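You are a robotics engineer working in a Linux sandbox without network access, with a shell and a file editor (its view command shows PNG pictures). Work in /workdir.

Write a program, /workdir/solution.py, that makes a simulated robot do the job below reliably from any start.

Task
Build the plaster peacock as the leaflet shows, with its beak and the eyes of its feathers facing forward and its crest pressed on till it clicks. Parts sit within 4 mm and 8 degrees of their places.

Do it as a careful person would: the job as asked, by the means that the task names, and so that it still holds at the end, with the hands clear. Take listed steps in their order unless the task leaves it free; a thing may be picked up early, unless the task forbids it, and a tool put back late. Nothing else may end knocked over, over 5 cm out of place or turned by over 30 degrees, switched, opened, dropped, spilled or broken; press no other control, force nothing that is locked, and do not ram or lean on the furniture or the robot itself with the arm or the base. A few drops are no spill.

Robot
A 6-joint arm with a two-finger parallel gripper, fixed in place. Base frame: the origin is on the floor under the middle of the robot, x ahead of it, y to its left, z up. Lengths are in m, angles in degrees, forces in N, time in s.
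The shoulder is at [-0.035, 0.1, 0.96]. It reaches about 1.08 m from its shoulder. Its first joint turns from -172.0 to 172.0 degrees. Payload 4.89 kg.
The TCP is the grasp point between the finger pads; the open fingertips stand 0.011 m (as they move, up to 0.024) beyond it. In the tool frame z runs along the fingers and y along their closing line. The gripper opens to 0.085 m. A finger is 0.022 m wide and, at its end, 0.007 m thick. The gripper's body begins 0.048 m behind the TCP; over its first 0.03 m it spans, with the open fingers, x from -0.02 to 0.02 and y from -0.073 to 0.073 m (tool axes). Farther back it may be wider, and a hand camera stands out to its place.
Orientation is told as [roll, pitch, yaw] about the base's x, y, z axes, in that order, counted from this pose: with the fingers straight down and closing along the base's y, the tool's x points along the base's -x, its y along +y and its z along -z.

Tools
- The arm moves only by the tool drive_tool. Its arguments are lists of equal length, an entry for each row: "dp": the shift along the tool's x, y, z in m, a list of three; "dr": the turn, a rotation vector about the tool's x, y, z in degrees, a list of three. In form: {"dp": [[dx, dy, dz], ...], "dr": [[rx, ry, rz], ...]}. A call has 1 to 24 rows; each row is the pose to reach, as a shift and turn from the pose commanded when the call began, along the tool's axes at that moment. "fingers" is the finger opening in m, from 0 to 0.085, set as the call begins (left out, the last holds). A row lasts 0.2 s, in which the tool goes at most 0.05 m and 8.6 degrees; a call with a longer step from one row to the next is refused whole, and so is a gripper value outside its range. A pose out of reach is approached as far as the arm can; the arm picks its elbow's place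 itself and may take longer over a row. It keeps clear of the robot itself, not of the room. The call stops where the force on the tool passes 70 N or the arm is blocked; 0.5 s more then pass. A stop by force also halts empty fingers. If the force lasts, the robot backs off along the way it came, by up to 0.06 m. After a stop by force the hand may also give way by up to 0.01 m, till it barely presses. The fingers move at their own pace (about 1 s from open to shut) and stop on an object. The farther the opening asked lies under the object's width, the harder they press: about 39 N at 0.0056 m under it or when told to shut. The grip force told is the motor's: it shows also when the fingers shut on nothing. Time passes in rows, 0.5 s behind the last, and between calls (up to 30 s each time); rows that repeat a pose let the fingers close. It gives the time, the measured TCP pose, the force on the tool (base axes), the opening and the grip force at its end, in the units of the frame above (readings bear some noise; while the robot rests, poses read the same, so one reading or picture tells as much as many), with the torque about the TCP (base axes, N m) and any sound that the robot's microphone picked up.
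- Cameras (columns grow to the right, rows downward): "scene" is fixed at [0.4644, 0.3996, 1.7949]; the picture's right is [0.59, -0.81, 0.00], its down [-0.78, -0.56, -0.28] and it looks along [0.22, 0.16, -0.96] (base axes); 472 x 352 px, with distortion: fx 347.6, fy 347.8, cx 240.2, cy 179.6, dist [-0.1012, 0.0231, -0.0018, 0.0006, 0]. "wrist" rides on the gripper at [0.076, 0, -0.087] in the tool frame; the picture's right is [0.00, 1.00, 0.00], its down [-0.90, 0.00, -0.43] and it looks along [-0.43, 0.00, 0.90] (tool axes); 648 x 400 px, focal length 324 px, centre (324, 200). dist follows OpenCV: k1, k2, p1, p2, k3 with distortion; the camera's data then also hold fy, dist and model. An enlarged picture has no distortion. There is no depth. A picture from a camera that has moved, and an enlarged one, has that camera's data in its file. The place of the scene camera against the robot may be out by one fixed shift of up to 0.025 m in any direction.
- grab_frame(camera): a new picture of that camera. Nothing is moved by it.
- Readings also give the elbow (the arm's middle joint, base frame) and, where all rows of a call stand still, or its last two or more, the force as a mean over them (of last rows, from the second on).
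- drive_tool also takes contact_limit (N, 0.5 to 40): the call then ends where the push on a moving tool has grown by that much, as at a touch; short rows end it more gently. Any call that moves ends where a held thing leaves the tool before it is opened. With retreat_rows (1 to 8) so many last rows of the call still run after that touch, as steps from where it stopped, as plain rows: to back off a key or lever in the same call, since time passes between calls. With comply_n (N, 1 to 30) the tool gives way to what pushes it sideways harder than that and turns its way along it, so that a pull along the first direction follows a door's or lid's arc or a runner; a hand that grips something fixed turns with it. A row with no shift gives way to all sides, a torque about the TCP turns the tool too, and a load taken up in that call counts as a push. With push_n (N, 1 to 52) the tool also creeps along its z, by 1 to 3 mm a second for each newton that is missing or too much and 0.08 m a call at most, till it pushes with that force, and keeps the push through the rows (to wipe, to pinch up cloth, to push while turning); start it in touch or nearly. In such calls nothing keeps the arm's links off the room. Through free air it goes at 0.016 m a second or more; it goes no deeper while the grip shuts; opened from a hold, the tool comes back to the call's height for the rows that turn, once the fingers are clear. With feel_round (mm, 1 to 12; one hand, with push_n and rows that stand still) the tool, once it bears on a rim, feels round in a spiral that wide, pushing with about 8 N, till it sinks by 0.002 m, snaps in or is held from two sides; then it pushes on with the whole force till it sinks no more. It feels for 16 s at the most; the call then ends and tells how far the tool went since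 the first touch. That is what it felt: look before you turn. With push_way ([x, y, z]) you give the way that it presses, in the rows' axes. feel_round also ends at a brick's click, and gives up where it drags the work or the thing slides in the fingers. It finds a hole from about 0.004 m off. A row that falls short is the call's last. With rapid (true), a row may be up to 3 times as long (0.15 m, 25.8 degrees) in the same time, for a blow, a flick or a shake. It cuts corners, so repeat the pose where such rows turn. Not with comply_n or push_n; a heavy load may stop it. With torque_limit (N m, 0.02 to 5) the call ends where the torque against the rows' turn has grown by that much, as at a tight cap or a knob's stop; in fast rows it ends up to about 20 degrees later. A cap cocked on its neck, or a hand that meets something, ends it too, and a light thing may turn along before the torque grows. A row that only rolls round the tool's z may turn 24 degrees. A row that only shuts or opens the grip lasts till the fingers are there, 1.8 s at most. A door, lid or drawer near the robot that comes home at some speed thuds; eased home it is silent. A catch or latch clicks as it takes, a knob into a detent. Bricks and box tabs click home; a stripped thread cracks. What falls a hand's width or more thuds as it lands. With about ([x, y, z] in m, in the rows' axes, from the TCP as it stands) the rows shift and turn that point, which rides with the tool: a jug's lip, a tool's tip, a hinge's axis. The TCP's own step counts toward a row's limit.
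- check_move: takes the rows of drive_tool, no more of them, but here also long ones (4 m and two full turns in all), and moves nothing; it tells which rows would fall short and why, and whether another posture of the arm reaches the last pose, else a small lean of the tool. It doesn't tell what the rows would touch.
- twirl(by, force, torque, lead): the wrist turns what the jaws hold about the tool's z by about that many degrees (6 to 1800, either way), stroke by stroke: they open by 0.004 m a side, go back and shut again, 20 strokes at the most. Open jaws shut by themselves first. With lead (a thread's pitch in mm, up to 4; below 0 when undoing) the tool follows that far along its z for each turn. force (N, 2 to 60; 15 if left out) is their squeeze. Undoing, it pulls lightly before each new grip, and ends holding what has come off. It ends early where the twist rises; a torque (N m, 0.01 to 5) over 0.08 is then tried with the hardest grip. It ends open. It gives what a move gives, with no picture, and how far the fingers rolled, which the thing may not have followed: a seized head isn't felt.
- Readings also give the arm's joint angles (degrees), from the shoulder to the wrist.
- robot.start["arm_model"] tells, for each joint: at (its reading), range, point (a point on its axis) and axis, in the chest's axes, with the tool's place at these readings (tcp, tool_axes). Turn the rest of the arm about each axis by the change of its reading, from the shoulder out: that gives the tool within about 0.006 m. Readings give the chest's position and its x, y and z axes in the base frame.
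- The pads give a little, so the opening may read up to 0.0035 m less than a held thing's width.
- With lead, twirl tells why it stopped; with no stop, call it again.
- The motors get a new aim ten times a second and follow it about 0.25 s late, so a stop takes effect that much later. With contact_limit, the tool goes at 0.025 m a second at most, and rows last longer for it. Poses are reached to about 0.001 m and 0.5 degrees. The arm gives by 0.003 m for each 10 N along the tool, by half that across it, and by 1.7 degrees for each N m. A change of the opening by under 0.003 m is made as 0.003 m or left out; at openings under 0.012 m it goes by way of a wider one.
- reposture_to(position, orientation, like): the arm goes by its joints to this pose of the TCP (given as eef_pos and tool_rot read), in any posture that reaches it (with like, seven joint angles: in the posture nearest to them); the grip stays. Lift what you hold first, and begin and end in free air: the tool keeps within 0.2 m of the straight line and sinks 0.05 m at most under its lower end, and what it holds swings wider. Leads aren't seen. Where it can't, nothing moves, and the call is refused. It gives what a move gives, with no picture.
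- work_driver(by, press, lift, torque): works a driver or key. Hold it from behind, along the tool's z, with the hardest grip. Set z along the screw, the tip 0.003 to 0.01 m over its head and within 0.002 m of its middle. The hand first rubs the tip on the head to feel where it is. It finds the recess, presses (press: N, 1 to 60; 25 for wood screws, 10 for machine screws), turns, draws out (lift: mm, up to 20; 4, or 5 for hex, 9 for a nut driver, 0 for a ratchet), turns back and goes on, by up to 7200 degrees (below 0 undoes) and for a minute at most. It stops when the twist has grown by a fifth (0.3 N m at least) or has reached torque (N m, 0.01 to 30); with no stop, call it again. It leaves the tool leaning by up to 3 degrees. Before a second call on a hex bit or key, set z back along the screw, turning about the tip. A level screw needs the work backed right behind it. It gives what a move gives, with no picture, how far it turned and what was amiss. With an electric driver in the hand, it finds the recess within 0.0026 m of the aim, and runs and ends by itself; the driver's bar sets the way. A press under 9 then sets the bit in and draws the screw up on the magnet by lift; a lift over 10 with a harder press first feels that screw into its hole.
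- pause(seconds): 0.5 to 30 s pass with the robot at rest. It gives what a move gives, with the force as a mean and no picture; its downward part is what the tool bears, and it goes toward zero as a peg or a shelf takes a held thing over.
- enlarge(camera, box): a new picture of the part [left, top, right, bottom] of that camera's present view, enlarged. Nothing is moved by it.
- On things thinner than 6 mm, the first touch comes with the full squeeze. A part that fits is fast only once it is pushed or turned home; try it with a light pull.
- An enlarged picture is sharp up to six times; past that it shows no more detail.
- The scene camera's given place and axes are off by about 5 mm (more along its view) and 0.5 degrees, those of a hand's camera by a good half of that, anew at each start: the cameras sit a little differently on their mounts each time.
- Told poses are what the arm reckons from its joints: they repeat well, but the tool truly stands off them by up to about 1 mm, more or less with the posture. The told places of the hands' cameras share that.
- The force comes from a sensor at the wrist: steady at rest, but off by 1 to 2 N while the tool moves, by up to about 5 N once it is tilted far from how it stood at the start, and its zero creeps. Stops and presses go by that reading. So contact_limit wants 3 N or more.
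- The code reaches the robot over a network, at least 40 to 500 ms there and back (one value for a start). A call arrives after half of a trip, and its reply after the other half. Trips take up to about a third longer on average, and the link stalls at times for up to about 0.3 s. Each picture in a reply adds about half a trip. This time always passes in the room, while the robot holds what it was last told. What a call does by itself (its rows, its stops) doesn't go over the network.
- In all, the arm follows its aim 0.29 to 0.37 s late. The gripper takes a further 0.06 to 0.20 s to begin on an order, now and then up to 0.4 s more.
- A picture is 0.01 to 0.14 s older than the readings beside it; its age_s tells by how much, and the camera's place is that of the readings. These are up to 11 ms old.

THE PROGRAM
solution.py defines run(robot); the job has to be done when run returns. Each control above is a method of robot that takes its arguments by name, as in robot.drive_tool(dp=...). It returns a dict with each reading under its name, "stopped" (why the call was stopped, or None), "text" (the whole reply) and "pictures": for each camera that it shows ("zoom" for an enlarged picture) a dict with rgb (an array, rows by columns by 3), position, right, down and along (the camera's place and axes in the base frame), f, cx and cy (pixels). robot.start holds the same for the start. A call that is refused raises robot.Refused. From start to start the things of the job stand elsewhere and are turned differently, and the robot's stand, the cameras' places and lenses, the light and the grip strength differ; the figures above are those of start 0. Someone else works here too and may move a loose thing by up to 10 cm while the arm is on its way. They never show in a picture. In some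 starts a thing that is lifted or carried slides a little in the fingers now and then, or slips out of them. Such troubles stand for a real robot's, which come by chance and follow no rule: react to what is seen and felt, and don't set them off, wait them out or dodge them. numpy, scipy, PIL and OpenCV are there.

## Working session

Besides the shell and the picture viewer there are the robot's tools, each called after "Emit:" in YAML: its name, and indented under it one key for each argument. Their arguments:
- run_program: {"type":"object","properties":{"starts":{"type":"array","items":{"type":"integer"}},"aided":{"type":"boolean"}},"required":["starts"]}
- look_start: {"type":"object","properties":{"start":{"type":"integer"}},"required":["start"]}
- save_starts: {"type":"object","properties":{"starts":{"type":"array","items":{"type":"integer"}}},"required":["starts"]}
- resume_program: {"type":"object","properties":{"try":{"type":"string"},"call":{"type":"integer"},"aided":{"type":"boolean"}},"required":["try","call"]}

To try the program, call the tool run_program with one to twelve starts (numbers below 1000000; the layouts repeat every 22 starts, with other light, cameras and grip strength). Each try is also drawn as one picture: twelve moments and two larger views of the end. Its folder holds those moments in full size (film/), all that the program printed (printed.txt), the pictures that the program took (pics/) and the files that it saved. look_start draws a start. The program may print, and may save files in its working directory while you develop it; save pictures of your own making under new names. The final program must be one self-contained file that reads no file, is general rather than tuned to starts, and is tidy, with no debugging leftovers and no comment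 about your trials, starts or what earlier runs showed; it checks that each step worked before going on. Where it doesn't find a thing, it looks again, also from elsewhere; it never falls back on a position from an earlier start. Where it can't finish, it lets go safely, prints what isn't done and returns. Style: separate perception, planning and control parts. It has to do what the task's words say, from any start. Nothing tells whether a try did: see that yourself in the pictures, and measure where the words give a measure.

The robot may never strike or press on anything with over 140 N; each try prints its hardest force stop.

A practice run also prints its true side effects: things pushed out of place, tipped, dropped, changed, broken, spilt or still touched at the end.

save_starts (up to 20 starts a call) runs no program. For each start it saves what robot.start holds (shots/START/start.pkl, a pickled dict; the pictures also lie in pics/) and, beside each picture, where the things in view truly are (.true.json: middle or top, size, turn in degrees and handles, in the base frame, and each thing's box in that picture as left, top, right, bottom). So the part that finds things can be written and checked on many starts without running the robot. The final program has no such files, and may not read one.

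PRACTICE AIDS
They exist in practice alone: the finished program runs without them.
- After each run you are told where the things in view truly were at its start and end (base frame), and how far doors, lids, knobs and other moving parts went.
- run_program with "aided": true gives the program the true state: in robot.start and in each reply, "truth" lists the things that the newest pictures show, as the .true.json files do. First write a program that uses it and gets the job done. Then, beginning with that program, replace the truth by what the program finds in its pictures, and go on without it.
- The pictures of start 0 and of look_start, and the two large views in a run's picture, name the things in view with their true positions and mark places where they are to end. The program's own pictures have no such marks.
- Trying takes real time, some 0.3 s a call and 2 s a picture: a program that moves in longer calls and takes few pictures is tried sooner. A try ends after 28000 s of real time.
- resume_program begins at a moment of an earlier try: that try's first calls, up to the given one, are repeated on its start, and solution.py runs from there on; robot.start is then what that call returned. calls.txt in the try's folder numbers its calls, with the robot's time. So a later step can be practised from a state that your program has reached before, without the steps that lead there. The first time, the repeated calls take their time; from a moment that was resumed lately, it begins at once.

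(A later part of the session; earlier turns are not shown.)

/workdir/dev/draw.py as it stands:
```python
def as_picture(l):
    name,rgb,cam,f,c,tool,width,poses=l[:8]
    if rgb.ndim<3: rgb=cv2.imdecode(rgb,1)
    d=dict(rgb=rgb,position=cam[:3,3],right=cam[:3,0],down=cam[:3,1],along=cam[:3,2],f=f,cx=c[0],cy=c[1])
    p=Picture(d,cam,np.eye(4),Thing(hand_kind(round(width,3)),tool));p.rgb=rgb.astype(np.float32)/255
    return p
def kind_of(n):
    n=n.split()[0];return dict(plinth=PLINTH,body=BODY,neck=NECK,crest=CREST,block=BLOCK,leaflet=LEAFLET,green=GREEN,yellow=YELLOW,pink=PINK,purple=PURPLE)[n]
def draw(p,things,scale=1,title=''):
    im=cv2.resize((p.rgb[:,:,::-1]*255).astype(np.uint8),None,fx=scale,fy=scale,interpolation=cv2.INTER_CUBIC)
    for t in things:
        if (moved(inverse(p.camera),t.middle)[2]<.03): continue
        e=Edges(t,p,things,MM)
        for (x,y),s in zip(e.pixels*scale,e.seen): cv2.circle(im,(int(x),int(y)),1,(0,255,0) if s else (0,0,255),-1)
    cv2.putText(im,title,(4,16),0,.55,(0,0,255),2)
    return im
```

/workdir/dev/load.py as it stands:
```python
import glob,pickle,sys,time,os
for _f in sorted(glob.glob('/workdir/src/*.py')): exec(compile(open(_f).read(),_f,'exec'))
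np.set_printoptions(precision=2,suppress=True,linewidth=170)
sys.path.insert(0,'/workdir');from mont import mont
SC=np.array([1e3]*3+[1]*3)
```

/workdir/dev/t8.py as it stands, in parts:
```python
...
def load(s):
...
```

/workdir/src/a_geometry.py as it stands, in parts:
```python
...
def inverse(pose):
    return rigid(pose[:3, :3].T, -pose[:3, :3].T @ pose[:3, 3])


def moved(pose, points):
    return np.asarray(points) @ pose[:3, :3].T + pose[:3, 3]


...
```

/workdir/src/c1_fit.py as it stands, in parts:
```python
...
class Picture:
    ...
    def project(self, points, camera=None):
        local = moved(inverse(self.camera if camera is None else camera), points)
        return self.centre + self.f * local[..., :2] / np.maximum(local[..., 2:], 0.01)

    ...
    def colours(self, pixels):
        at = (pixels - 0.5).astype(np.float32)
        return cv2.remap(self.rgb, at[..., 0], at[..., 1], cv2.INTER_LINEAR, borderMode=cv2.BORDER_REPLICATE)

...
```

View /workdir/m0.png

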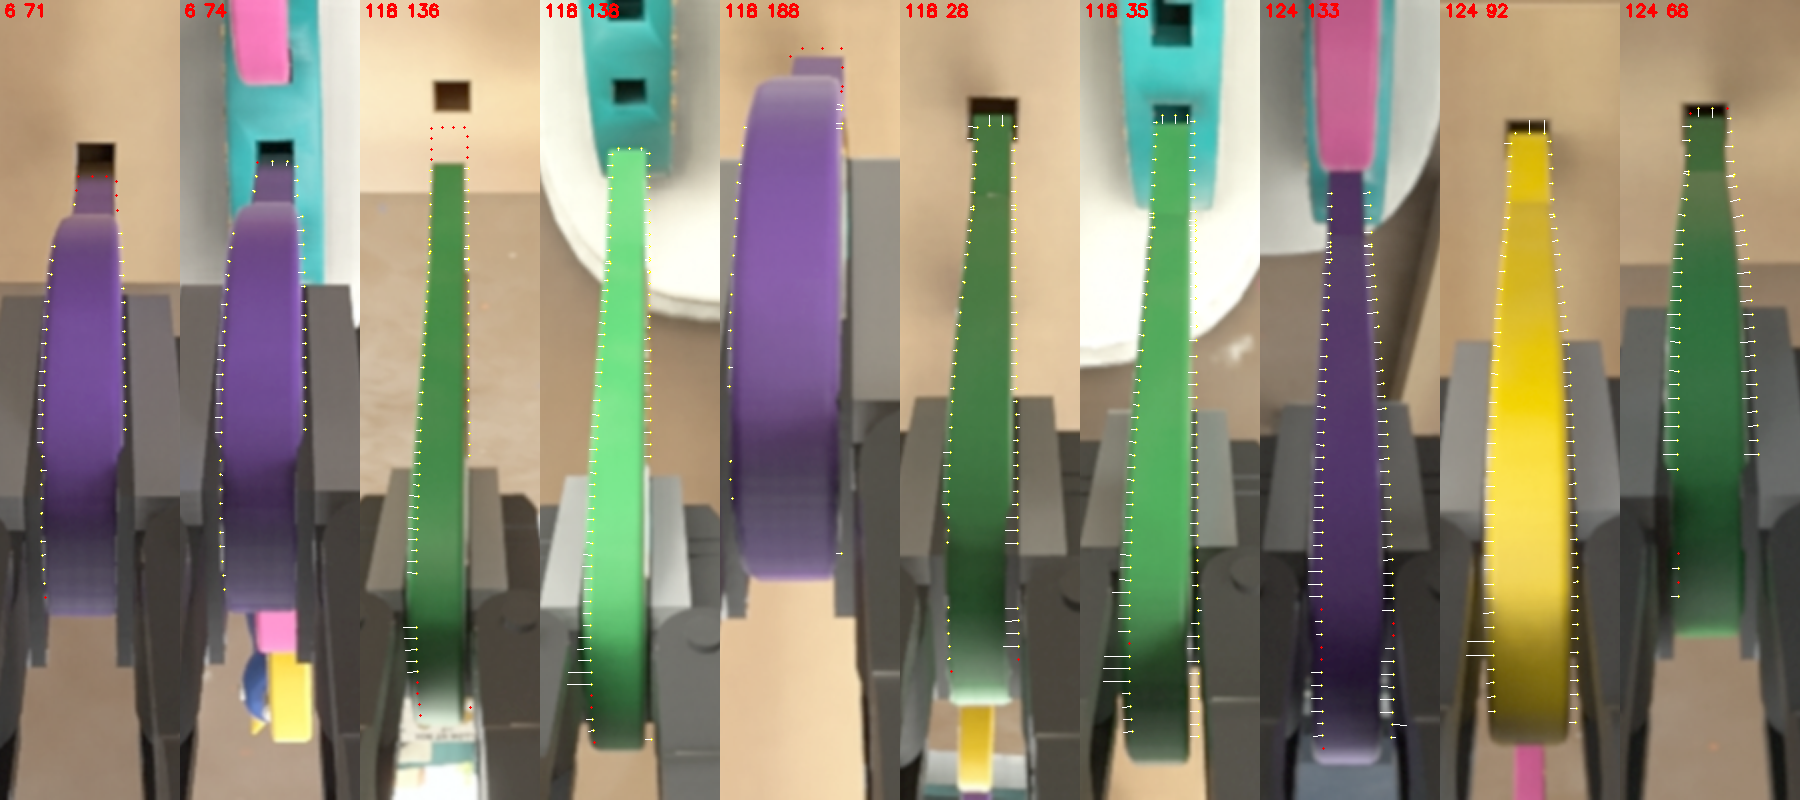

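```bash
cd /workdir && cat > /tmp/q.py <<'E'
exec(open('/workdir/dev/load.py').read());exec(open('/workdir/dev/draw.py').read())
for run,i in (('6',71),('118',188),('118',178),('118',64),('111',109),('3',69),('110',72)):
    H=pickle.load(open(glob.glob(f'holds/*start{run}.pkl')[0],'rb'))
    n,(_,l,tp,_,_)=next((h[0],p) for h in H for p in h[2] if p[0]==i);p=as_picture(l)
    eye=moved(inverse(tp),p.camera[:3,3]);px=p.project(moved(tp,(np.sign(eye[0])*.004,0,0)))
    c=p.colours((px+np.c_[np.zeros(13),np.arange(14,-12,-2)])[None]);h=cv2.cvtColor(c,cv2.COLOR_RGB2HSV)[0]
    print(run,i,' '.join('%.0f/%.2f/%.2f'%tuple(x) for x in h))
E
python /tmp/q.py
```

```text
6 71 298/0.38/0.34 300/0.37/0.33 300/0.37/0.33 300/0.36/0.34 305/0.36/0.34 310/0.35/0.32 326/0.33/0.28 6/0.35/0.23 25/0.59/0.18 27/0.72/0.13 25/0.76/0.10 23/0.86/0.06 24/0.77/0.06
118 188 314/0.18/0.55 301/0.24/0.44 298/0.26/0.44 299/0.26/0.44 319/0.26/0.46 17/0.31/0.60 32/0.44/0.71 34/0.47/0.72 34/0.47/0.73 34/0.47/0.73 34/0.47/0.73 33/0.46/0.74 33/0.46/0.75
118 178 273/0.55/0.81 272/0.54/0.82 273/0.54/0.82 273/0.54/0.81 272/0.54/0.81 273/0.54/0.80 273/0.54/0.78 274/0.54/0.69 283/0.44/0.46 358/0.32/0.27 29/0.59/0.20 31/0.64/0.16 32/0.76/0.09
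118 64 115/0.57/0.64 115/0.57/0.63 115/0.57/0.62 115/0.58/0.60 116/0.58/0.59 115/0.58/0.58 110/0.57/0.55 77/0.48/0.53 40/0.45/0.73 36/0.47/0.79 35/0.47/0.82 35/0.47/0.84 35/0.48/0.86
111 109 275/0.56/0.61 274/0.56/0.62 274/0.56/0.61 274/0.55/0.60 275/0.54/0.61 274/0.55/0.59 275/0.56/0.51 285/0.46/0.37 1/0.37/0.20 30/0.74/0.14 26/0.78/0.12 19/0.71/0.10 20/0.63/0.10
3 69 267/0.57/0.71 267/0.58/0.71 268/0.59/0.70 268/0.58/0.70 269/0.57/0.69 268/0.58/0.68 268/0.57/0.61 278/0.48/0.41 9/0.35/0.24 29/0.56/0.20 29/0.61/0.18 30/0.56/0.16 29/0.47/0.12
110 72 321/0.25/0.49 297/0.32/0.38 290/0.35/0.38 289/0.36/0.38 291/0.35/0.39 295/0.33/0.39 298/0.31/0.37 309/0.28/0.34 341/0.27/0.28 21/0.43/0.21 29/0.60/0.16 28/0.67/0.10 18/0.89/0.03
```

```bash
cd /workdir && ls && wc -l src/*.py && ls dev && ls runs | tail -20
```

```text
data
dev
holds
m0.png
m1.png
mont.py
pics
runs
s_body.png
s_crest.png
s_feather.png
s_neck.png
s_plinth.png
shots
solution.py
src
start0
sv
   177 src/a_geometry.py
   234 src/b_kit.py
   246 src/c1_fit.py
    83 src/c2_world.py
   245 src/c3_find.py
   204 src/d1_motion.py
   394 src/d2_grips.py
    67 src/e_control.py
    47 src/f_rig.py
   163 src/g_scout.py
   181 src/h_hands.py
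   128 src/i_job.py
  2169 total
D.pkl
cal3.pkl
colors.py
debug.py
dims.py
draw.py
dry.py
exp1.py
exp2.py
exp3.py
exp4.py
exp5.py
exp_common.py
holds.py
k.py
lib0.py
load.py
meas1.py
meas2.py
meas3.py
meas4.py
mk.py
model.py
refine.py
res.py
show.py
show2.py
showlog.py
slab.py
sub.py
t1.py
t10.py
t11.py
t12.py
t13.py
t14.py
t15.py
t16.py
t17.py
t18.py
t2.py
t20.py
t21.py
t22.py
t3.py
t4.py
t5.py
t6.py
t7.py
t8.py
t9.py
truthworld.py
viz.py
017_start13
017_start14
017_start15
017_start16
017_start17
017_start18
017_start19
017_start20
017_start21
018_start0
018_start3
019_start0
019_start3
020_start3
020_start6
021_start3
022_start110
022_start111
022_start118
022_start124
```

```bash
cd /workdir && cat src/a_geometry.py src/b_kit.py
```

```text
"""Builds the plaster peacock: feathers from the outside in, then body, neck and crest.

Lengths are in metres and angles in degrees; a pose is a 4 x 4 matrix.
Parts of the program: geometry, the kit, perception, planning, control, the job.
"""
import contextlib
import copy
import functools
import itertools
import math
import re
from collections import namedtuple

import cv2
import numpy as np
from scipy.optimize import least_squares
from scipy.sparse import coo_matrix
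from scipy.sparse.csgraph import dijkstra
from scipy.spatial import ConvexHull, cKDTree
from scipy.spatial.transform import Rotation

MM = 0.001
UP = np.array([0.0, 0.0, 1.0])


class Trouble(Exception):
    """A step did not work; the job may try it again."""


class NoWay(Trouble):
    """The planner found no way to a pose; nothing has moved."""


# ============================================================================
# Geometry
# ============================================================================

def rigid(rotation=None, position=(0, 0, 0)):
    pose = np.eye(4)
    if rotation is not None:
        pose[:3, :3] = rotation
    pose[:3, 3] = position
    return pose


def shift(x=0.0, y=0.0, z=0.0):
    return rigid(position=(x, y, z))


def turn(axis, degrees):
    """A turn about the axis 'x', 'y' or 'z'."""
    i, j = {"x": (1, 2), "y": (2, 0), "z": (0, 1)}[axis]
    c, s = math.cos(math.radians(degrees)), math.sin(math.radians(degrees))
    pose = np.eye(4)
    pose[i, i], pose[i, j], pose[j, i], pose[j, j] = c, -s, s, c
    return pose


def standing(x, y, z, yaw):
    return shift(x, y, z) @ turn("z", yaw)


def twist(step):
    """The pose of a shift step[:3] and a rotation vector step[3:]."""
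    return rigid(cv2.Rodrigues(np.radians(np.array(step[3:], float)))[0], step[:3])


def untwist(pose):
    return np.r_[pose[:3, 3], Rotation.from_matrix(pose[:3, :3]).as_rotvec(degrees=True)]


def inverse(pose):
    return rigid(pose[:3, :3].T, -pose[:3, :3].T @ pose[:3, 3])


def moved(pose, points):
    return np.asarray(points) @ pose[:3, :3].T + pose[:3, 3]


def unit(vectors):
    return vectors / np.linalg.norm(vectors, axis=-1, keepdims=True)


def gap(a, b):
    """Distance and angle between two poses."""
    step = untwist(inverse(a) @ b)
    return np.linalg.norm(step[:3]), np.linalg.norm(step[3:])


def between(a, b, share):
    return a @ twist(untwist(inverse(a) @ b) * share)


def heading(vector):
    return np.degrees(np.arctan2(vector[1], vector[0]))


def lean(vector):
    """Angle of a unit vector from straight up."""
    return np.degrees(np.arccos(np.clip(vector[2], -1, 1)))


def onto(a, b):
    """The shortest turn that takes the direction a to the direction b."""
    return rigid(Rotation.align_vectors([b], [a])[0].as_matrix())


def thinned(points, spacing):
    return points[np.sort(np.unique(np.floor(points / spacing), axis=0, return_index=True)[1])]


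def box_corners(low, high):
    return np.array(list(itertools.product(*zip(low, high))), float)


def ring(rx, ry, z, y=0.0, count=24, power=2.0):
    """Points of a level ellipse (or a squarer oval) about the z axis."""
    a = np.linspace(0, 2 * np.pi, count, endpoint=False)
    c, s = np.cos(a), np.sin(a)
    scale = (abs(c) ** power + abs(s) ** power) ** (-1 / power)
    return np.c_[rx * c * scale, y + ry * s * scale, np.full(count, z)]


def ovoid(radii, centre, low, high, count=32):
    """Points of an ellipsoid that is cut off flat at two heights."""
    ends = np.arcsin(np.clip((np.array([low, high]) - centre[2]) / radii[2], -0.995, 0.995))
    return np.vstack([ring(radii[0] * np.cos(a), radii[1] * np.cos(a), radii[2] * np.sin(a), count=count)
                      for a in np.linspace(*ends, count // 2 - 2)]) + centre


def slab(outline, front, back):
    """An outline in x and z, drawn out along y."""
    return np.array([(x, y, z) for x, z in np.asarray(outline)[:, :2] for y in (front, back)])


class Piece:
    """A convex solid of one paint, given by points in millimetres.

    `traced` says that its outline is looked for in pictures, and `slack` how rough that outline is.
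    """

    def __init__(self, paint, points, traced=True, slack=0.0):
        hull = ConvexHull(np.asarray(points) * MM)
        self.paint, self.traced, self.slack = paint, traced, slack
        self.points, self.triangles = hull.points[hull.vertices], hull.points[hull.simplices]
        self.planes = hull.equations[np.unique(hull.equations.round(7), axis=0, return_index=True)[1]]
        self.centre = (self.points.min(0) + self.points.max(0)) / 2
        self.radius = np.linalg.norm(self.points - self.centre, axis=1).max()
        gaps = abs(self.planes[:, :3] @ self.centre + self.planes[:, 3])
        self.across, self.thickness = self.planes[gaps.argmin(), :3], 2 * gaps.min()
        self.printed = self.thickness < 0.2 * MM

    def surface(self, spacing):
        """Points that lie at most about `spacing` apart all over the solid."""
        a, b, c = self.triangles.transpose(1, 0, 2)
        areas = np.linalg.norm(np.cross(b - a, c - a), axis=1) / 2
        count, chance = int(8 * areas.sum() / spacing ** 2) + 1, np.random.default_rng(0)
        picks = self.triangles[chance.choice(len(areas), count, p=areas / areas.sum())]
        return (picks * chance.dirichlet((1, 1, 1), count)[:, :, None]).sum(1)

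    def edge_on(self, eye):
        """Whether it is flat and seen from the side."""
        limit = 0.15 if self.printed else 0.3
        return self.thickness < 0.2 * self.radius and abs(self.across @ unit(eye - self.centre)) < limit

    def ray_depths(self, origin, rays):
        """How far each unit ray runs till it enters the solid; infinite where it misses."""
        depths = np.full(len(rays), np.inf)
        to_centre = self.centre - origin
        near = np.flatnonzero(to_centre @ to_centre - (rays @ to_centre) ** 2 < self.radius ** 2)
        if len(near):
            rate = rays[near] @ self.planes[:, :3].T
            at = -(self.planes[:, :3] @ origin + self.planes[:, 3]) / np.where(rate == 0, 1e-12, rate)
            enters = np.where(rate < 0, at, -np.inf).max(1)
            leaves = np.where(rate >= 0, at, np.inf).min(1)
            depths[near] = np.where((enters < leaves) & (enters > 0), enters, np.inf)
        return depths


# ============================================================================
# The kit and the hand: shapes in millimetres, the front toward -y and z up
# ============================================================================

# Where the pads can close on a thing: the middle, the closing line, the spots (tool x
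# and z) where the middle may lie on the pads, and how much worse it is than the best way.
Pinch = namedtuple("Pinch", "middle line spots cost")


class Kind:
    """The shape of a thing, the paint that it is known by, and the ways to pinch it.

    `foot` is its height over the table when it stands; `pegged` says that it ends in a peg.
    """

    def __init__(self, name, paint, pieces, pinches=(), spacing=3 * MM, foot=0.0, pegged=False, turned=False):
        self.name, self.paint, self.pieces, self.pinches = name, paint, pieces, pinches
        self.spacing, self.foot, self.pegged, self.turned = spacing, foot, pegged, turned
        self.points = np.vstack([piece.points for piece in pieces])
        self.corners = box_corners(self.points.min(0), self.points.max(0))
        self.centre = self.corners.mean(0)
        self.radius = np.linalg.norm(self.points - self.centre, axis=1).max()

    def skin(self):
        surfaces = [piece.surface(self.spacing) for piece in self.pieces]
        return thinned(np.vstack([self.points] + surfaces), self.spacing)

    def painted_centre(self):
        return np.vstack([piece.surface(self.spacing) for piece in self.pieces if piece.paint == self.paint]).mean(0)

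    def painted_area(self):
        """The area that its paint covers in a picture, as a mean over all sides."""
        return ConvexHull(np.vstack([piece.points for piece in self.pieces if piece.paint == self.paint])).area / 4

    def rests(self):
        """The poses in which it can rest on a table at height zero, upright first."""
        facets, weight = ConvexHull(self.points).equations, self.painted_centre
        heights = -(facets[:, :3] @ weight + facets[:, 3])
        downs = [-UP]
        for index in np.argsort(heights)[:(heights < 1.3 * heights.min()).sum()]:
            down = facets[index, :3]
            overhang = (facets[:, :3] @ (weight + heights[index] * down) + facets[:, 3]).max()
            known = any(abs(down[2] - other[2]) < 0.3 if self.turned else down @ other > 0.7 for other in downs)
            if overhang < 0.01 * MM and not known:
                downs.append(down)
        return [shift(z=self.foot)] + [self.laid(onto(down, -UP), 0.0) for down in downs[1:]]

    def laid(self, pose, level):
        """The pose raised or lowered till the thing touches a table."""
        return shift(z=level - moved(pose, self.points)[:, 2].min()) @ pose

    def spun(self, pose):
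        """The poses that look the same as this one."""
        return [pose @ turn("z", angle) for angle in range(0, 360, 15)] if self.turned else [pose]


class Thing:
    """Something on the table or in the hand; `seat` tells where it is plugged in, if it is."""

    def __init__(self, kind, pose):
        self.kind, self.pose, self.seat = kind, pose, None

    @property
    def middle(self):
        return moved(self.pose, self.kind.centre)

    def home(self):
        """The pose at the bottom of its seat."""
        return min(self.kind.spun(self.seat.pose), key=lambda pose: gap(pose, self.pose)[1])

    def window(self, margin=10 * MM):
        """The corners of a box round it."""
        return moved(self.pose, box_corners(self.kind.corners[0] - margin, self.kind.corners[-1] + margin))

    def __str__(self):
        return f"{self.kind.paint} feather" if self.kind.name == "feather" else self.kind.name


FAN = shift(0, 42 * MM, 34 * MM)
FAN_RADIUS, SOCKET_STEP = 62, 20
SOCKET_DEPTH, BLOCK_DEPTH = 24 * MM, 20 * MM
BLOCK_SOCKETS = [shift(x * MM, 0, 10 * MM) for x in (-90, -30, 30, 90)]


def make_plinth():
    def arc(radius, low, high, count):
        angles = np.radians(np.linspace(low, high, count))
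        return np.c_[radius * np.cos(angles), 34 + radius * np.sin(angles)]

    foot = np.r_[arc(FAN_RADIUS, 0, 22.5, 7), [(FAN_RADIUS, 23)]]
    pieces = [Piece("teal", np.r_[slab(arc(FAN_RADIUS, 22.5, 157.5, 37), 32, 52),
                                  slab(arc(FAN_RADIUS - 1, 22.5, 157.5, 37), 31, 53)]),
              Piece("teal", slab(np.r_[foot, foot * (-1, 1)], 31, 53), traced=False),
              Piece("white", np.vstack([ring(rx, ry, z, count=48, power=3) for rx, ry, z in
                                        ((105, 78, 0), (105.2, 78.2, 13), (100.2, 73, 23))]), slack=1.7 * MM),
              Piece("white", box_corners((-5, -23, 23), (5, -1, 33)), traced=False)]
    mouth = slab([(-4.3, FAN_RADIUS - 0.11), (0, FAN_RADIUS + 0.05), (4.3, FAN_RADIUS - 0.11)], -4.3, 4.3)
    for k in range(-3, 4):
        pieces.append(Piece("dark", moved(shift(0, 42, 34) @ turn("y", k * SOCKET_STEP), mouth)))
    for x, z in arc(54, 10, 170, 17):
        pieces.append(Piece("gold", slab(ring(2.75, 2.75, 0, z, 12) + (x, 0, 0), 30.6, 30.7)))
    pinches = [Pinch((0, 42, 80), (0, 1, 0), [(0, 0)], 0), Pinch((0, -12, 29), (1, 0, 0), [(0, 21), (6, 21.5)], 1)]
    return Kind("plinth", "teal", pieces, pinches, 5 * MM)


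def make_feather(paint):
    half = [(4.5, 30), (17.5, 74), (19.1, 82), (20.4, 90), (20.15, 98), (17.7, 108), (11.7, 116), (3.6, 120)]
    rim = [(side * x, z) for x, z in half for side in (-1, 1)]
    face = [(side * (x - 0.8), z - 0.8 * (z > 100)) for x, z in half for side in (-1, 1)]
    pieces = [Piece(paint, np.r_[slab(rim, -3.2, 3.2), slab(face, -4, 4)]),
              Piece(paint, box_corners((-4, -4, 0), (4, 4, 30)))]
    for shade, rx, rz, z, y in (("white", 14.5, 18, 94.7, -4.4), ("teal", 11.4, 14.4, 93.6, -4.5),
                                ("dark", 6.3, 7.7, 92.6, -4.65)):
        pieces.append(Piece(shade, slab(ring(rx, rz, 0, z), y - 0.02, y)))
    pinches = [Pinch((0, 0, 94), (0, 1, 0), [(0, 0), (0, 12)], 0),
               Pinch((0, 0, 93), (1, 0, 0), [(0, 20), (9.3, 20.3), (-9.3, 20.3)], 2)]
    return Kind("feather", paint, pieces, pinches, foot=10 * MM, pegged=True)


def make_body():
    pieces = [Piece("blue", ovoid((24.7, 36.7, 27.35), (0, 0, 20.2), 0, 43)),
              Piece("dark", box_corners((-5.37, -16.37, 43), (5.37, -5.63, 43.03))),
              Piece("dark", box_corners((-5.4, -11.4, -0.03), (5.4, 11.4, 0)))]
    for side, (x, y, z, ry, rz) in itertools.product((-1, 1), (
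            (19.5, -0.4, 32.4, 19.3, 5.75), (21.8, 3.4, 26.3, 18.4, 5.5), (22.1, 7.8, 19.9, 16.4, 5))):
        pieces.append(Piece("green", ovoid((3.4, ry, rz), (side * x, y, z), 0, 43, 16), traced=False))
    pinches = [Pinch((0, 0, 22), (turn("z", yaw) @ turn("y", roll))[:3, 0], [(0, 10)], np.hypot(yaw, roll) / 15)
               for yaw in (0, -15, 15) for roll in (0, -15, 15)]
    return Kind("body", "blue", pieces, pinches + [Pinch((0, 0, 21), (0, 1, 0), [(0, 6)], 3)])


def make_neck():
    rings = [ring(r, r, z, y, 16) for z, r, y in ((17.6, 9.25, 0), (26, 10.6, -0.2), (36, 9.55, -3.1),
                                                  (46, 8.05, -3), (56, 7.1, -0.45), (68, 6.75, 2.3))]
    pieces = [Piece("blue", np.r_[lower, upper]) for lower, upper in zip(rings, rings[1:])]
    pieces += [Piece("blue", ovoid((8.85, 11.35, 9.5), (0, -0.95, 74.2), 0, 81.2, 24)),
               Piece("white", box_corners((-4.9, -4.9, 0), (4.9, 4.9, 17.6))),
               Piece("white", np.vstack([ring(r, r, z, count=12) for r, z in ((3, 81.2), (3, 87.5), (2, 88.5))])),
               Piece("yellow", np.r_[slab(ring(3.75, 3.75, 0, 73.3, 12), -11, -11),
                                     slab(ring(0.5, 0.5, 0, 70.8, 6), -22.5, -22.5)])]
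    pinches = [Pinch((0, -1, 74), (1, 0, 0), [(0, 4), (0, 14)], 0)]
    pinches += [Pinch((0, -2.5, z), turn("z", roll)[:3, 0], [(0, 17), (6.5, 19.5), (-6.5, 19.5)], 1)
                for z in (31, 40) for roll in (0, 34, 79, 101, 146)]
    return Kind("neck", "blue", pieces, pinches, pegged=True)


def make_crest():
    pieces = [Piece("gold", np.r_[ring(6.9, 6.9, 0), ring(6.9, 6.9, 7.7)]),
              Piece("gold", np.r_[ring(6.9, 6.9, 7.7), ring(8.95, 8.95, 16), ring(7.1, 7.1, 19)], slack=0.4 * MM),
              Piece("dark", np.r_[ring(3.2, 3.2, -0.03, count=12), ring(3.2, 3.2, 0, count=12)])]
    pinches = [Pinch((0, 0, 14), (1, 0, 0), [(0, 13), (0, 17), (7, 20), (-7, 20)], 0)]
    return Kind("crest", "gold", pieces, pinches, turned=True)


def make_block():
    pieces = [Piece("wood", box_corners((-120, -35, 29.9), (120, 35, 30)), slack=MM),
              Piece("side", box_corners((-120, -35, 0), (120, 35, 29.9)), traced=False)]
    for x in (socket[0, 3] / MM for socket in BLOCK_SOCKETS):
        pieces.append(Piece("dark", box_corners((x - 4.5, -4.5, 30), (x + 4.5, 4.5, 30.03))))
    return Kind("block", "wood", pieces, spacing=6 * MM)


def make_leaflet():
    board = [(x, y + thickness, z) for x in (-210, 210) for y, z in ((0, 0), (135, 265)) for thickness in (0, 3)]
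    stand = box_corners((-210, 3, 0), (210, 193, 3))
    pieces = [Piece("white", board, slack=2 * MM), Piece("white", stand, traced=False)]
    return Kind("leaflet", "white", pieces, spacing=10 * MM)


PLINTH, BODY, NECK, CREST = make_plinth(), make_body(), make_neck(), make_crest()
BLOCK, LEAFLET = make_block(), make_leaflet()
GREEN, YELLOW, PINK, PURPLE = (make_feather(paint) for paint in ("green", "yellow", "pink", "purple"))


def fan_socket(number):
    return FAN @ turn("y", number * SOCKET_STEP) @ shift(z=FAN_RADIUS * MM - SOCKET_DEPTH)


# A step of the leaflet: what goes on what, where, and how far it slides in.
Step = namedtuple("Step", "kind host places depth")
STEPS = [Step(GREEN, PLINTH, [fan_socket(-3), fan_socket(3)], SOCKET_DEPTH),
         Step(YELLOW, PLINTH, [fan_socket(-2), fan_socket(2)], SOCKET_DEPTH),
         Step(PINK, PLINTH, [fan_socket(-1), fan_socket(1)], SOCKET_DEPTH),
         Step(PURPLE, PLINTH, [fan_socket(0)], SOCKET_DEPTH),
         Step(BODY, PLINTH, [shift(0, -12 * MM, 23 * MM)], 10 * MM),
         Step(NECK, BODY, [shift(0, -11 * MM, 25.4 * MM)], 17.6 * MM),
         Step(CREST, NECK, [shift(z=81.2 * MM)], 7.3 * MM)]


class Seat:
    """A place on a host where a part is plugged in along its own z."""

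    def __init__(self, host, place, depth):
        self.host, self.place, self.depth = host, place, depth

    @property
    def pose(self):
        return self.host.pose @ self.place


WIDEST = 85 * MM
CAMERA = rigid((turn("y", -25.52) @ turn("z", 90))[:3, :3], (76 * MM, 0, -87 * MM))


def fingertip(opening):
    """How far the fingertips stand beyond the TCP."""
    return 24 * MM - 0.93 * (57 * MM - math.sqrt((57 * MM) ** 2 - (opening / 2 - 5 * MM) ** 2))


@functools.lru_cache(maxsize=None)
def hand_boxes(opening):
    """The low and high corners of boxes round the hand in the tool frame, the two pads first."""
    half, tip = opening / 2 / MM, fingertip(opening) / MM
    fingers = [((-11, half, tip - 38), (11, half + 8, tip)),
               ((-14, half + 4, tip - 46), (14, half + 16, tip - 22)),
               ((-20, half + 2, tip - 72), (20, min(half + 35, 75), tip - 42))]
    boxes = [box for (x0, y0, z0), (x1, y1, z1) in fingers
             for box in (((x0, y0, z0), (x1, y1, z1)), ((x0, -y1, z0), (x1, -y0, z1)))]
    boxes += [((-20, -73, -82), (20, 73, -47)), ((-38, -46, -142), (38, 46, -64)), ((-65, -25, -136), (-37, 25, -84)),
              ((57, -23, -111), (106, 23, -64)), ((30, -23, -126), (70, 23, -90)), ((-47, -47, -200), (47, 47, -142))]
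    return np.array(boxes).transpose(1, 0, 2) * MM


@functools.lru_cache(maxsize=None)
def hand_kind(opening):
    """The parts of the hand that its camera can see."""
    low, high = hand_boxes(opening)[:, :8] / MM
    return Kind("hand", "hand", [Piece("hand", box_corners(a, b)) for a, b in zip(low, high)])
```

```bash
cd /workdir && cat src/c1_fit.py
```

```text
# ============================================================================
# Perception: pictures, paints, and fitting a model's edges to a picture
# ============================================================================

# Hue, its tolerance and the least saturation of the coloured paints.
HUES = {"blue": (222, 22, 0.33), "green": (113, 41, 0.33), "teal": (177, 24, 0.28), "pink": (336, 20, 0.3),
        "purple": (269, 29, 0.26), "yellow": (47, 16, 0.64), "gold": (44, 24, 0.6)}


def ramp(value, middle, width):
    return np.clip((value - middle) / width + 0.5, 0, 1)


def likeness(paint, hsv):
    """How much colours look like a paint: 0 to 1, or a relative brightness for the plain paints."""
    hue, saturation, value = hsv[..., 0], hsv[..., 1], hsv[..., 2]
    if paint == "dark":
        return -np.log(value + 0.06)
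    if paint == "wood":
        return 2.5 * np.log(value + 0.06)
    if paint == "white":
        return ramp(-saturation, -0.27, 0.3) * ramp(value, 0.22, 0.1)
    middle, tolerance, least = HUES[paint]
    like = ramp(-abs((hue - middle + 180) % 360 - 180), -tolerance, 10) * ramp(saturation, least, 0.14)
    like *= ramp(value, 0.07, 0.04)
    if paint == "yellow":
        like = np.maximum(like, ramp(-abs(hue - 60), -15, 6) * ramp(saturation, 0.45, 0.1) * ramp(value, 0.15, 0.1))
    if paint in ("gold", "yellow"):
        glint = ramp(value, 0.8, 0.08) * ramp(-abs(hue - 58), -13, 6) * ramp(saturation, 0.2, 0.1)
        like = np.maximum(like, glint)
    if paint == "gold":
        like = np.maximum(like, ramp(value, 0.82, 0.06) * ramp(-saturation, -0.22, 0.1))
    return like


def shows_paint(paint, hsv):
    return likeness(paint, hsv) > (1.2 if paint == "dark" else 0.5)


def told_camera(data):
    axes = np.array([data["right"], data["down"], data["along"]]).T
    return rigid(Rotation.from_matrix(axes).as_matrix(), data["position"])


class Picture:
    """An undistorted picture with its camera; columns and rows count from the picture's corner."""

    def __init__(self, data, told, correction=np.eye(4), hand=None):
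        self.told, self.camera = told, told @ correction
        self.f, self.centre = data["f"], np.array([data["cx"], data["cy"]])
        self.rgb = cv2.GaussianBlur(np.asarray(data["rgb"], np.float32) / 255, (0, 0), 0.7)
        self.size = np.array(self.rgb.shape[1::-1])
        self.hand = [hand] if hand else []

    def project(self, points, camera=None):
        local = moved(inverse(self.camera if camera is None else camera), points)
        return self.centre + self.f * local[..., :2] / np.maximum(local[..., 2:], 0.01)

    def rays(self, pixels):
        flat = (pixels - self.centre) / self.f
        return unit(np.concatenate([flat, np.ones(flat.shape[:-1] + (1,))], -1)) @ self.camera[:3, :3].T

    def on_level(self, pixels, height):
        """Where the pixels' rays meet a level plane."""
        rays = self.rays(pixels)
        return self.camera[:3, 3] + rays * (height - self.camera[2, 3]) / np.minimum(rays[..., 2:], -1e-3)

    def shows(self, pixels, border=0):
        return ((pixels >= border) & (pixels < self.size - border)).all(-1)

    def pixels_per_metre(self, point):
        return self.f / np.linalg.norm(point - self.camera[:3, 3])

    def colours(self, pixels):
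        at = (pixels - 0.5).astype(np.float32)
        return cv2.remap(self.rgb, at[..., 0], at[..., 1], cv2.INTER_LINEAR, borderMode=cv2.BORDER_REPLICATE)

    def mask(self, paint):
        """Where a coloured paint shows without glare."""
        hsv = cv2.cvtColor(self.rgb, cv2.COLOR_RGB2HSV)
        return shows_paint(paint, hsv) & (hsv[..., 1] > (0.45 if paint == "gold" else 0.1))

    def first_hits(self, pixels, things):
        """For each pixel the depth, the thing and the paint that it should show."""
        rays = self.rays(pixels)
        depths = np.full(len(rays), np.inf)
        owners, paints = np.full(len(rays), None), np.full(len(rays), "", "U8")
        for thing in things:
            back = inverse(thing.pose)
            origin, local = moved(back, self.camera[:3, 3]), rays @ back[:3, :3].T
            for piece in thing.kind.pieces:
                here = piece.ray_depths(origin, local)
                nearer = here < depths
                depths[nearer], owners[nearer], paints[nearer] = here[nearer], thing, piece.paint
        return depths, owners, paints


class Edges:
    """The edges that a thing should show in a picture, and where they are found within `reach` metres."""

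    def __init__(self, thing, picture, others, reach):
        self.picture, self.height = picture, thing.kind.corners[-1, 2]
        self.scale = picture.pixels_per_metre(thing.middle)
        self._predict(thing, others)
        self.found, self.seen = self.pixels.copy(), np.zeros(len(self.pixels), bool)
        if len(self.pixels):
            self._search(np.maximum(reach * self.scale + self.slacks, 2.5))

    def _predict(self, thing, others):
        picture, rows = self.picture, []
        self.across, sideways = np.zeros(3), np.zeros(2)
        spacing = max(3.0, thing.kind.radius * self.scale / 28)
        eye = moved(inverse(thing.pose), picture.camera[:3, 3])
        for piece in thing.kind.pieces:
            if not piece.traced or (piece.printed and piece.edge_on(eye)):
                continue
            flat = picture.project(moved(thing.pose, piece.points))
            order = cv2.convexHull(flat.astype(np.float32), returnPoints=False).ravel()
            a, b = order, np.roll(order, -1)
            lengths = np.linalg.norm(flat[b] - flat[a], axis=1) + 1e-9
            ends = np.cumsum(lengths)
            count = int(np.clip(ends[-1] / spacing, 4, 400))
            along = (np.arange(count) + 0.5) * ends[-1] / count
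            side = np.searchsorted(ends, along)
            share = 1 - (ends[side] - along)[:, None] / lengths[side, None]
            normals = ((flat[b] - flat[a])[side] / lengths[side, None])[:, ::-1] * [1, -1]
            row = (piece.points[a[side]] * (1 - share) + piece.points[b[side]] * share, normals,
                   np.full(count, piece.paint, "U8"), np.full(count, piece.slack))
            if piece.edge_on(eye):  # The rounded ends of a blade fade into glare.
                faces = picture.project(moved(thing.pose, [piece.centre, piece.centre + piece.across * MM]))
                self.across, sideways = thing.pose[:3, :3] @ piece.across, unit(faces[1] - faces[0])
                row = [column[abs(normals @ sideways) > 0.97] for column in row]
            rows.append(row)
        points, normals, paints, slacks = (np.concatenate(column) for column in zip(*rows))
        world = moved(thing.pose, points)
        pixels = picture.project(world)
        own = np.linalg.norm(world - picture.camera[:3, 3], axis=1)
        probes = np.concatenate([pixels + normals * offset for offset in (-0.8, 0.8, 3.0, 2.5 * MM * self.scale)])
        things = [thing] + [other for other in others if other is not thing] + picture.hand
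        depths, owners, met = (column.reshape(4, -1) for column in picture.first_hits(probes, things))
        in_front = (owners != thing) & (depths < own - 3 * MM)
        covered = in_front[1] | in_front[2] | (in_front[3] & (met[3] != "hand"))
        keep = (picture.shows(pixels, 4) & (owners[0] == thing) & (met[0] == paints) & ~covered
                & (met[1] != paints) & (met[2] != paints))
        self.points, self.normals, self.paints = points[keep], normals[keep], paints[keep]
        self.pixels, self.slacks, self.places = pixels[keep], slacks[keep] * self.scale, world[keep]
        self.flanks = abs(self.normals @ sideways) > 0.7

    def _search(self, reaches):
        offsets = np.arange(-np.ceil(reaches.max()) - 3, np.ceil(reaches.max()) + 3.1, 0.5)
        line = self.pixels[:, None] + offsets[None, :, None] * self.normals[:, None]
        sideways = self.normals[:, None, ::-1] * [1, -1]
        profile = np.mean([self.picture.colours(line + k * sideways) for k in (-1, 0, 1)], axis=0)
        hsv = cv2.cvtColor(profile, cv2.COLOR_RGB2HSV)
        like = np.zeros(profile.shape[:2])
        for paint in set(self.paints):
            like[self.paints == paint] = likeness(paint, hsv[self.paints == paint])
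        inner = offsets[3:-3]
        fall = like[:, :-6] - like[:, 6:]
        slope = np.linalg.norm(profile[:, 2:-4] - profile[:, 4:-2], axis=2)
        contrast = np.linalg.norm(profile[:, :-6] - profile[:, 6:], axis=2)
        fall[(abs(inner) > reaches[:, None] + 2) | (contrast < 0.05)] = 0
        score = np.clip(fall, 0, 1) * np.sqrt(slope) * np.exp(-0.5 * (inner / reaches[:, None]) ** 2)
        best = score.argmax(1)
        near = abs(inner - inner[best, None]) < 1.1
        best = np.where(near, slope, 0).argmax(1)
        near = abs(inner - inner[best, None]) < 1.1
        weights = near * (slope + 1e-6) ** 2
        self.found = self.pixels + self.normals * ((weights @ inner) / weights.sum(1))[:, None]
        self.seen = np.where(near, fall, 0).max(1) > 0.35

    def misses(self, pose, camera=None):
        """By how many pixels the model at this pose misses each edge that was found.

        The flanks of a blade that is seen edge-on tell only of shifts across it.
        """
        shifts = moved(pose, self.points) - self.places
        shifts[self.flanks] = np.outer(shifts[self.flanks] @ self.across, self.across)
        return ((self.picture.project(self.places + shifts, camera) - self.found) * self.normals).sum(1)[self.seen]

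    def residuals(self, pose, camera, reach, swells=(0.0,)):
        """Weighted misses; by `swells`, from its foot to its top, the thing looks bigger than its model."""
        swell = np.interp(self.points[self.seen, 2], np.linspace(0, self.height, len(swells)), swells)
        noise = np.hypot(0.4, 0.1 * MM * self.scale) + 3 * self.slacks[self.seen]
        width = np.maximum(1.5 * noise, reach * self.scale / 3)
        misses = self.misses(pose, camera) + swell * self.scale
        softened = np.sign(misses) * width * np.sqrt(np.log1p((misses / width) ** 2))
        return softened / noise / np.sqrt(max(1.0, len(misses) / 40))

    def counts(self, pose):
        """The numbers of a Match."""
        matched = abs(self.misses(pose)) < np.hypot(1.0, 0.45 * MM * self.scale) + self.slacks[self.seen]
        return matched.sum(), len(self.points), (matched & (self.points[self.seen, 2] < 0.1 * MM)).sum()


class Match(namedtuple("Match", "found expected at_foot")):
    """How many edge points were found where the model expects them, and how many of these lie at its lower end."""

    @property
    def share(self):
        return self.found / max(self.expected, 20)

    @property
    def evidence(self):
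        return 2 * self.found - self.expected


def fit(thing, pictures, others, spread, reaches=(4 * MM, 2 * MM, 1 * MM, 0.6 * MM), pivot=None):
    """Moves the thing to where the pictures show it; tells how many of its edges agree with them.

    `spread` tells how far it may be off along and about the axes of the `pivot` frame.
    """
    start, step = thing.pose, np.zeros(10)
    pivot = start if pivot is None else pivot
    rest = inverse(pivot) @ start
    for reach in reaches:
        edges = [Edges(thing, picture, others, reach) for picture in pictures]

        def residuals(x):
            pose = pivot @ twist(x[:6] * spread) @ rest
            return np.concatenate([x] + [e.residuals(pose, None, reach, x[6:] * 0.2 * MM) for e in edges])

        step = least_squares(residuals, step, max_nfev=12, xtol=1e-4, ftol=1e-4).x
        thing.pose = pivot @ twist(step[:6] * spread) @ rest
    return Match(*np.sum([e.counts(thing.pose) for e in edges], axis=0))


def calibrate(plinth, pictures, others):
    """Finds the hand camera's error on its mount from pictures of the plinth; returns the correction."""
    spread = np.array([20 * MM, 20 * MM, 10 * MM, 0.05, 0.05, 5, 3 * MM, 3 * MM, 4 * MM, 0.4, 0.4, 0.4])
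    start, step = plinth.pose, np.zeros(12)
    for reach in np.array([6, 5, 3, 2, 1, 1]) * MM:
        edges = [Edges(plinth, picture, others, reach) for picture in pictures]

        def residuals(x):
            pose, correction = start @ twist((x * spread)[:6]), twist((x * spread)[6:])
            return np.concatenate([3 * x] + [e.residuals(pose, e.picture.told @ correction, max(reach, 2 * MM))
                                             for e in edges])

        step = least_squares(residuals, step, max_nfev=15).x
        plinth.pose, correction = start @ twist((step * spread)[:6]), twist((step * spread)[6:])
        for picture in pictures:
            picture.camera = picture.told @ correction
    return correction
```

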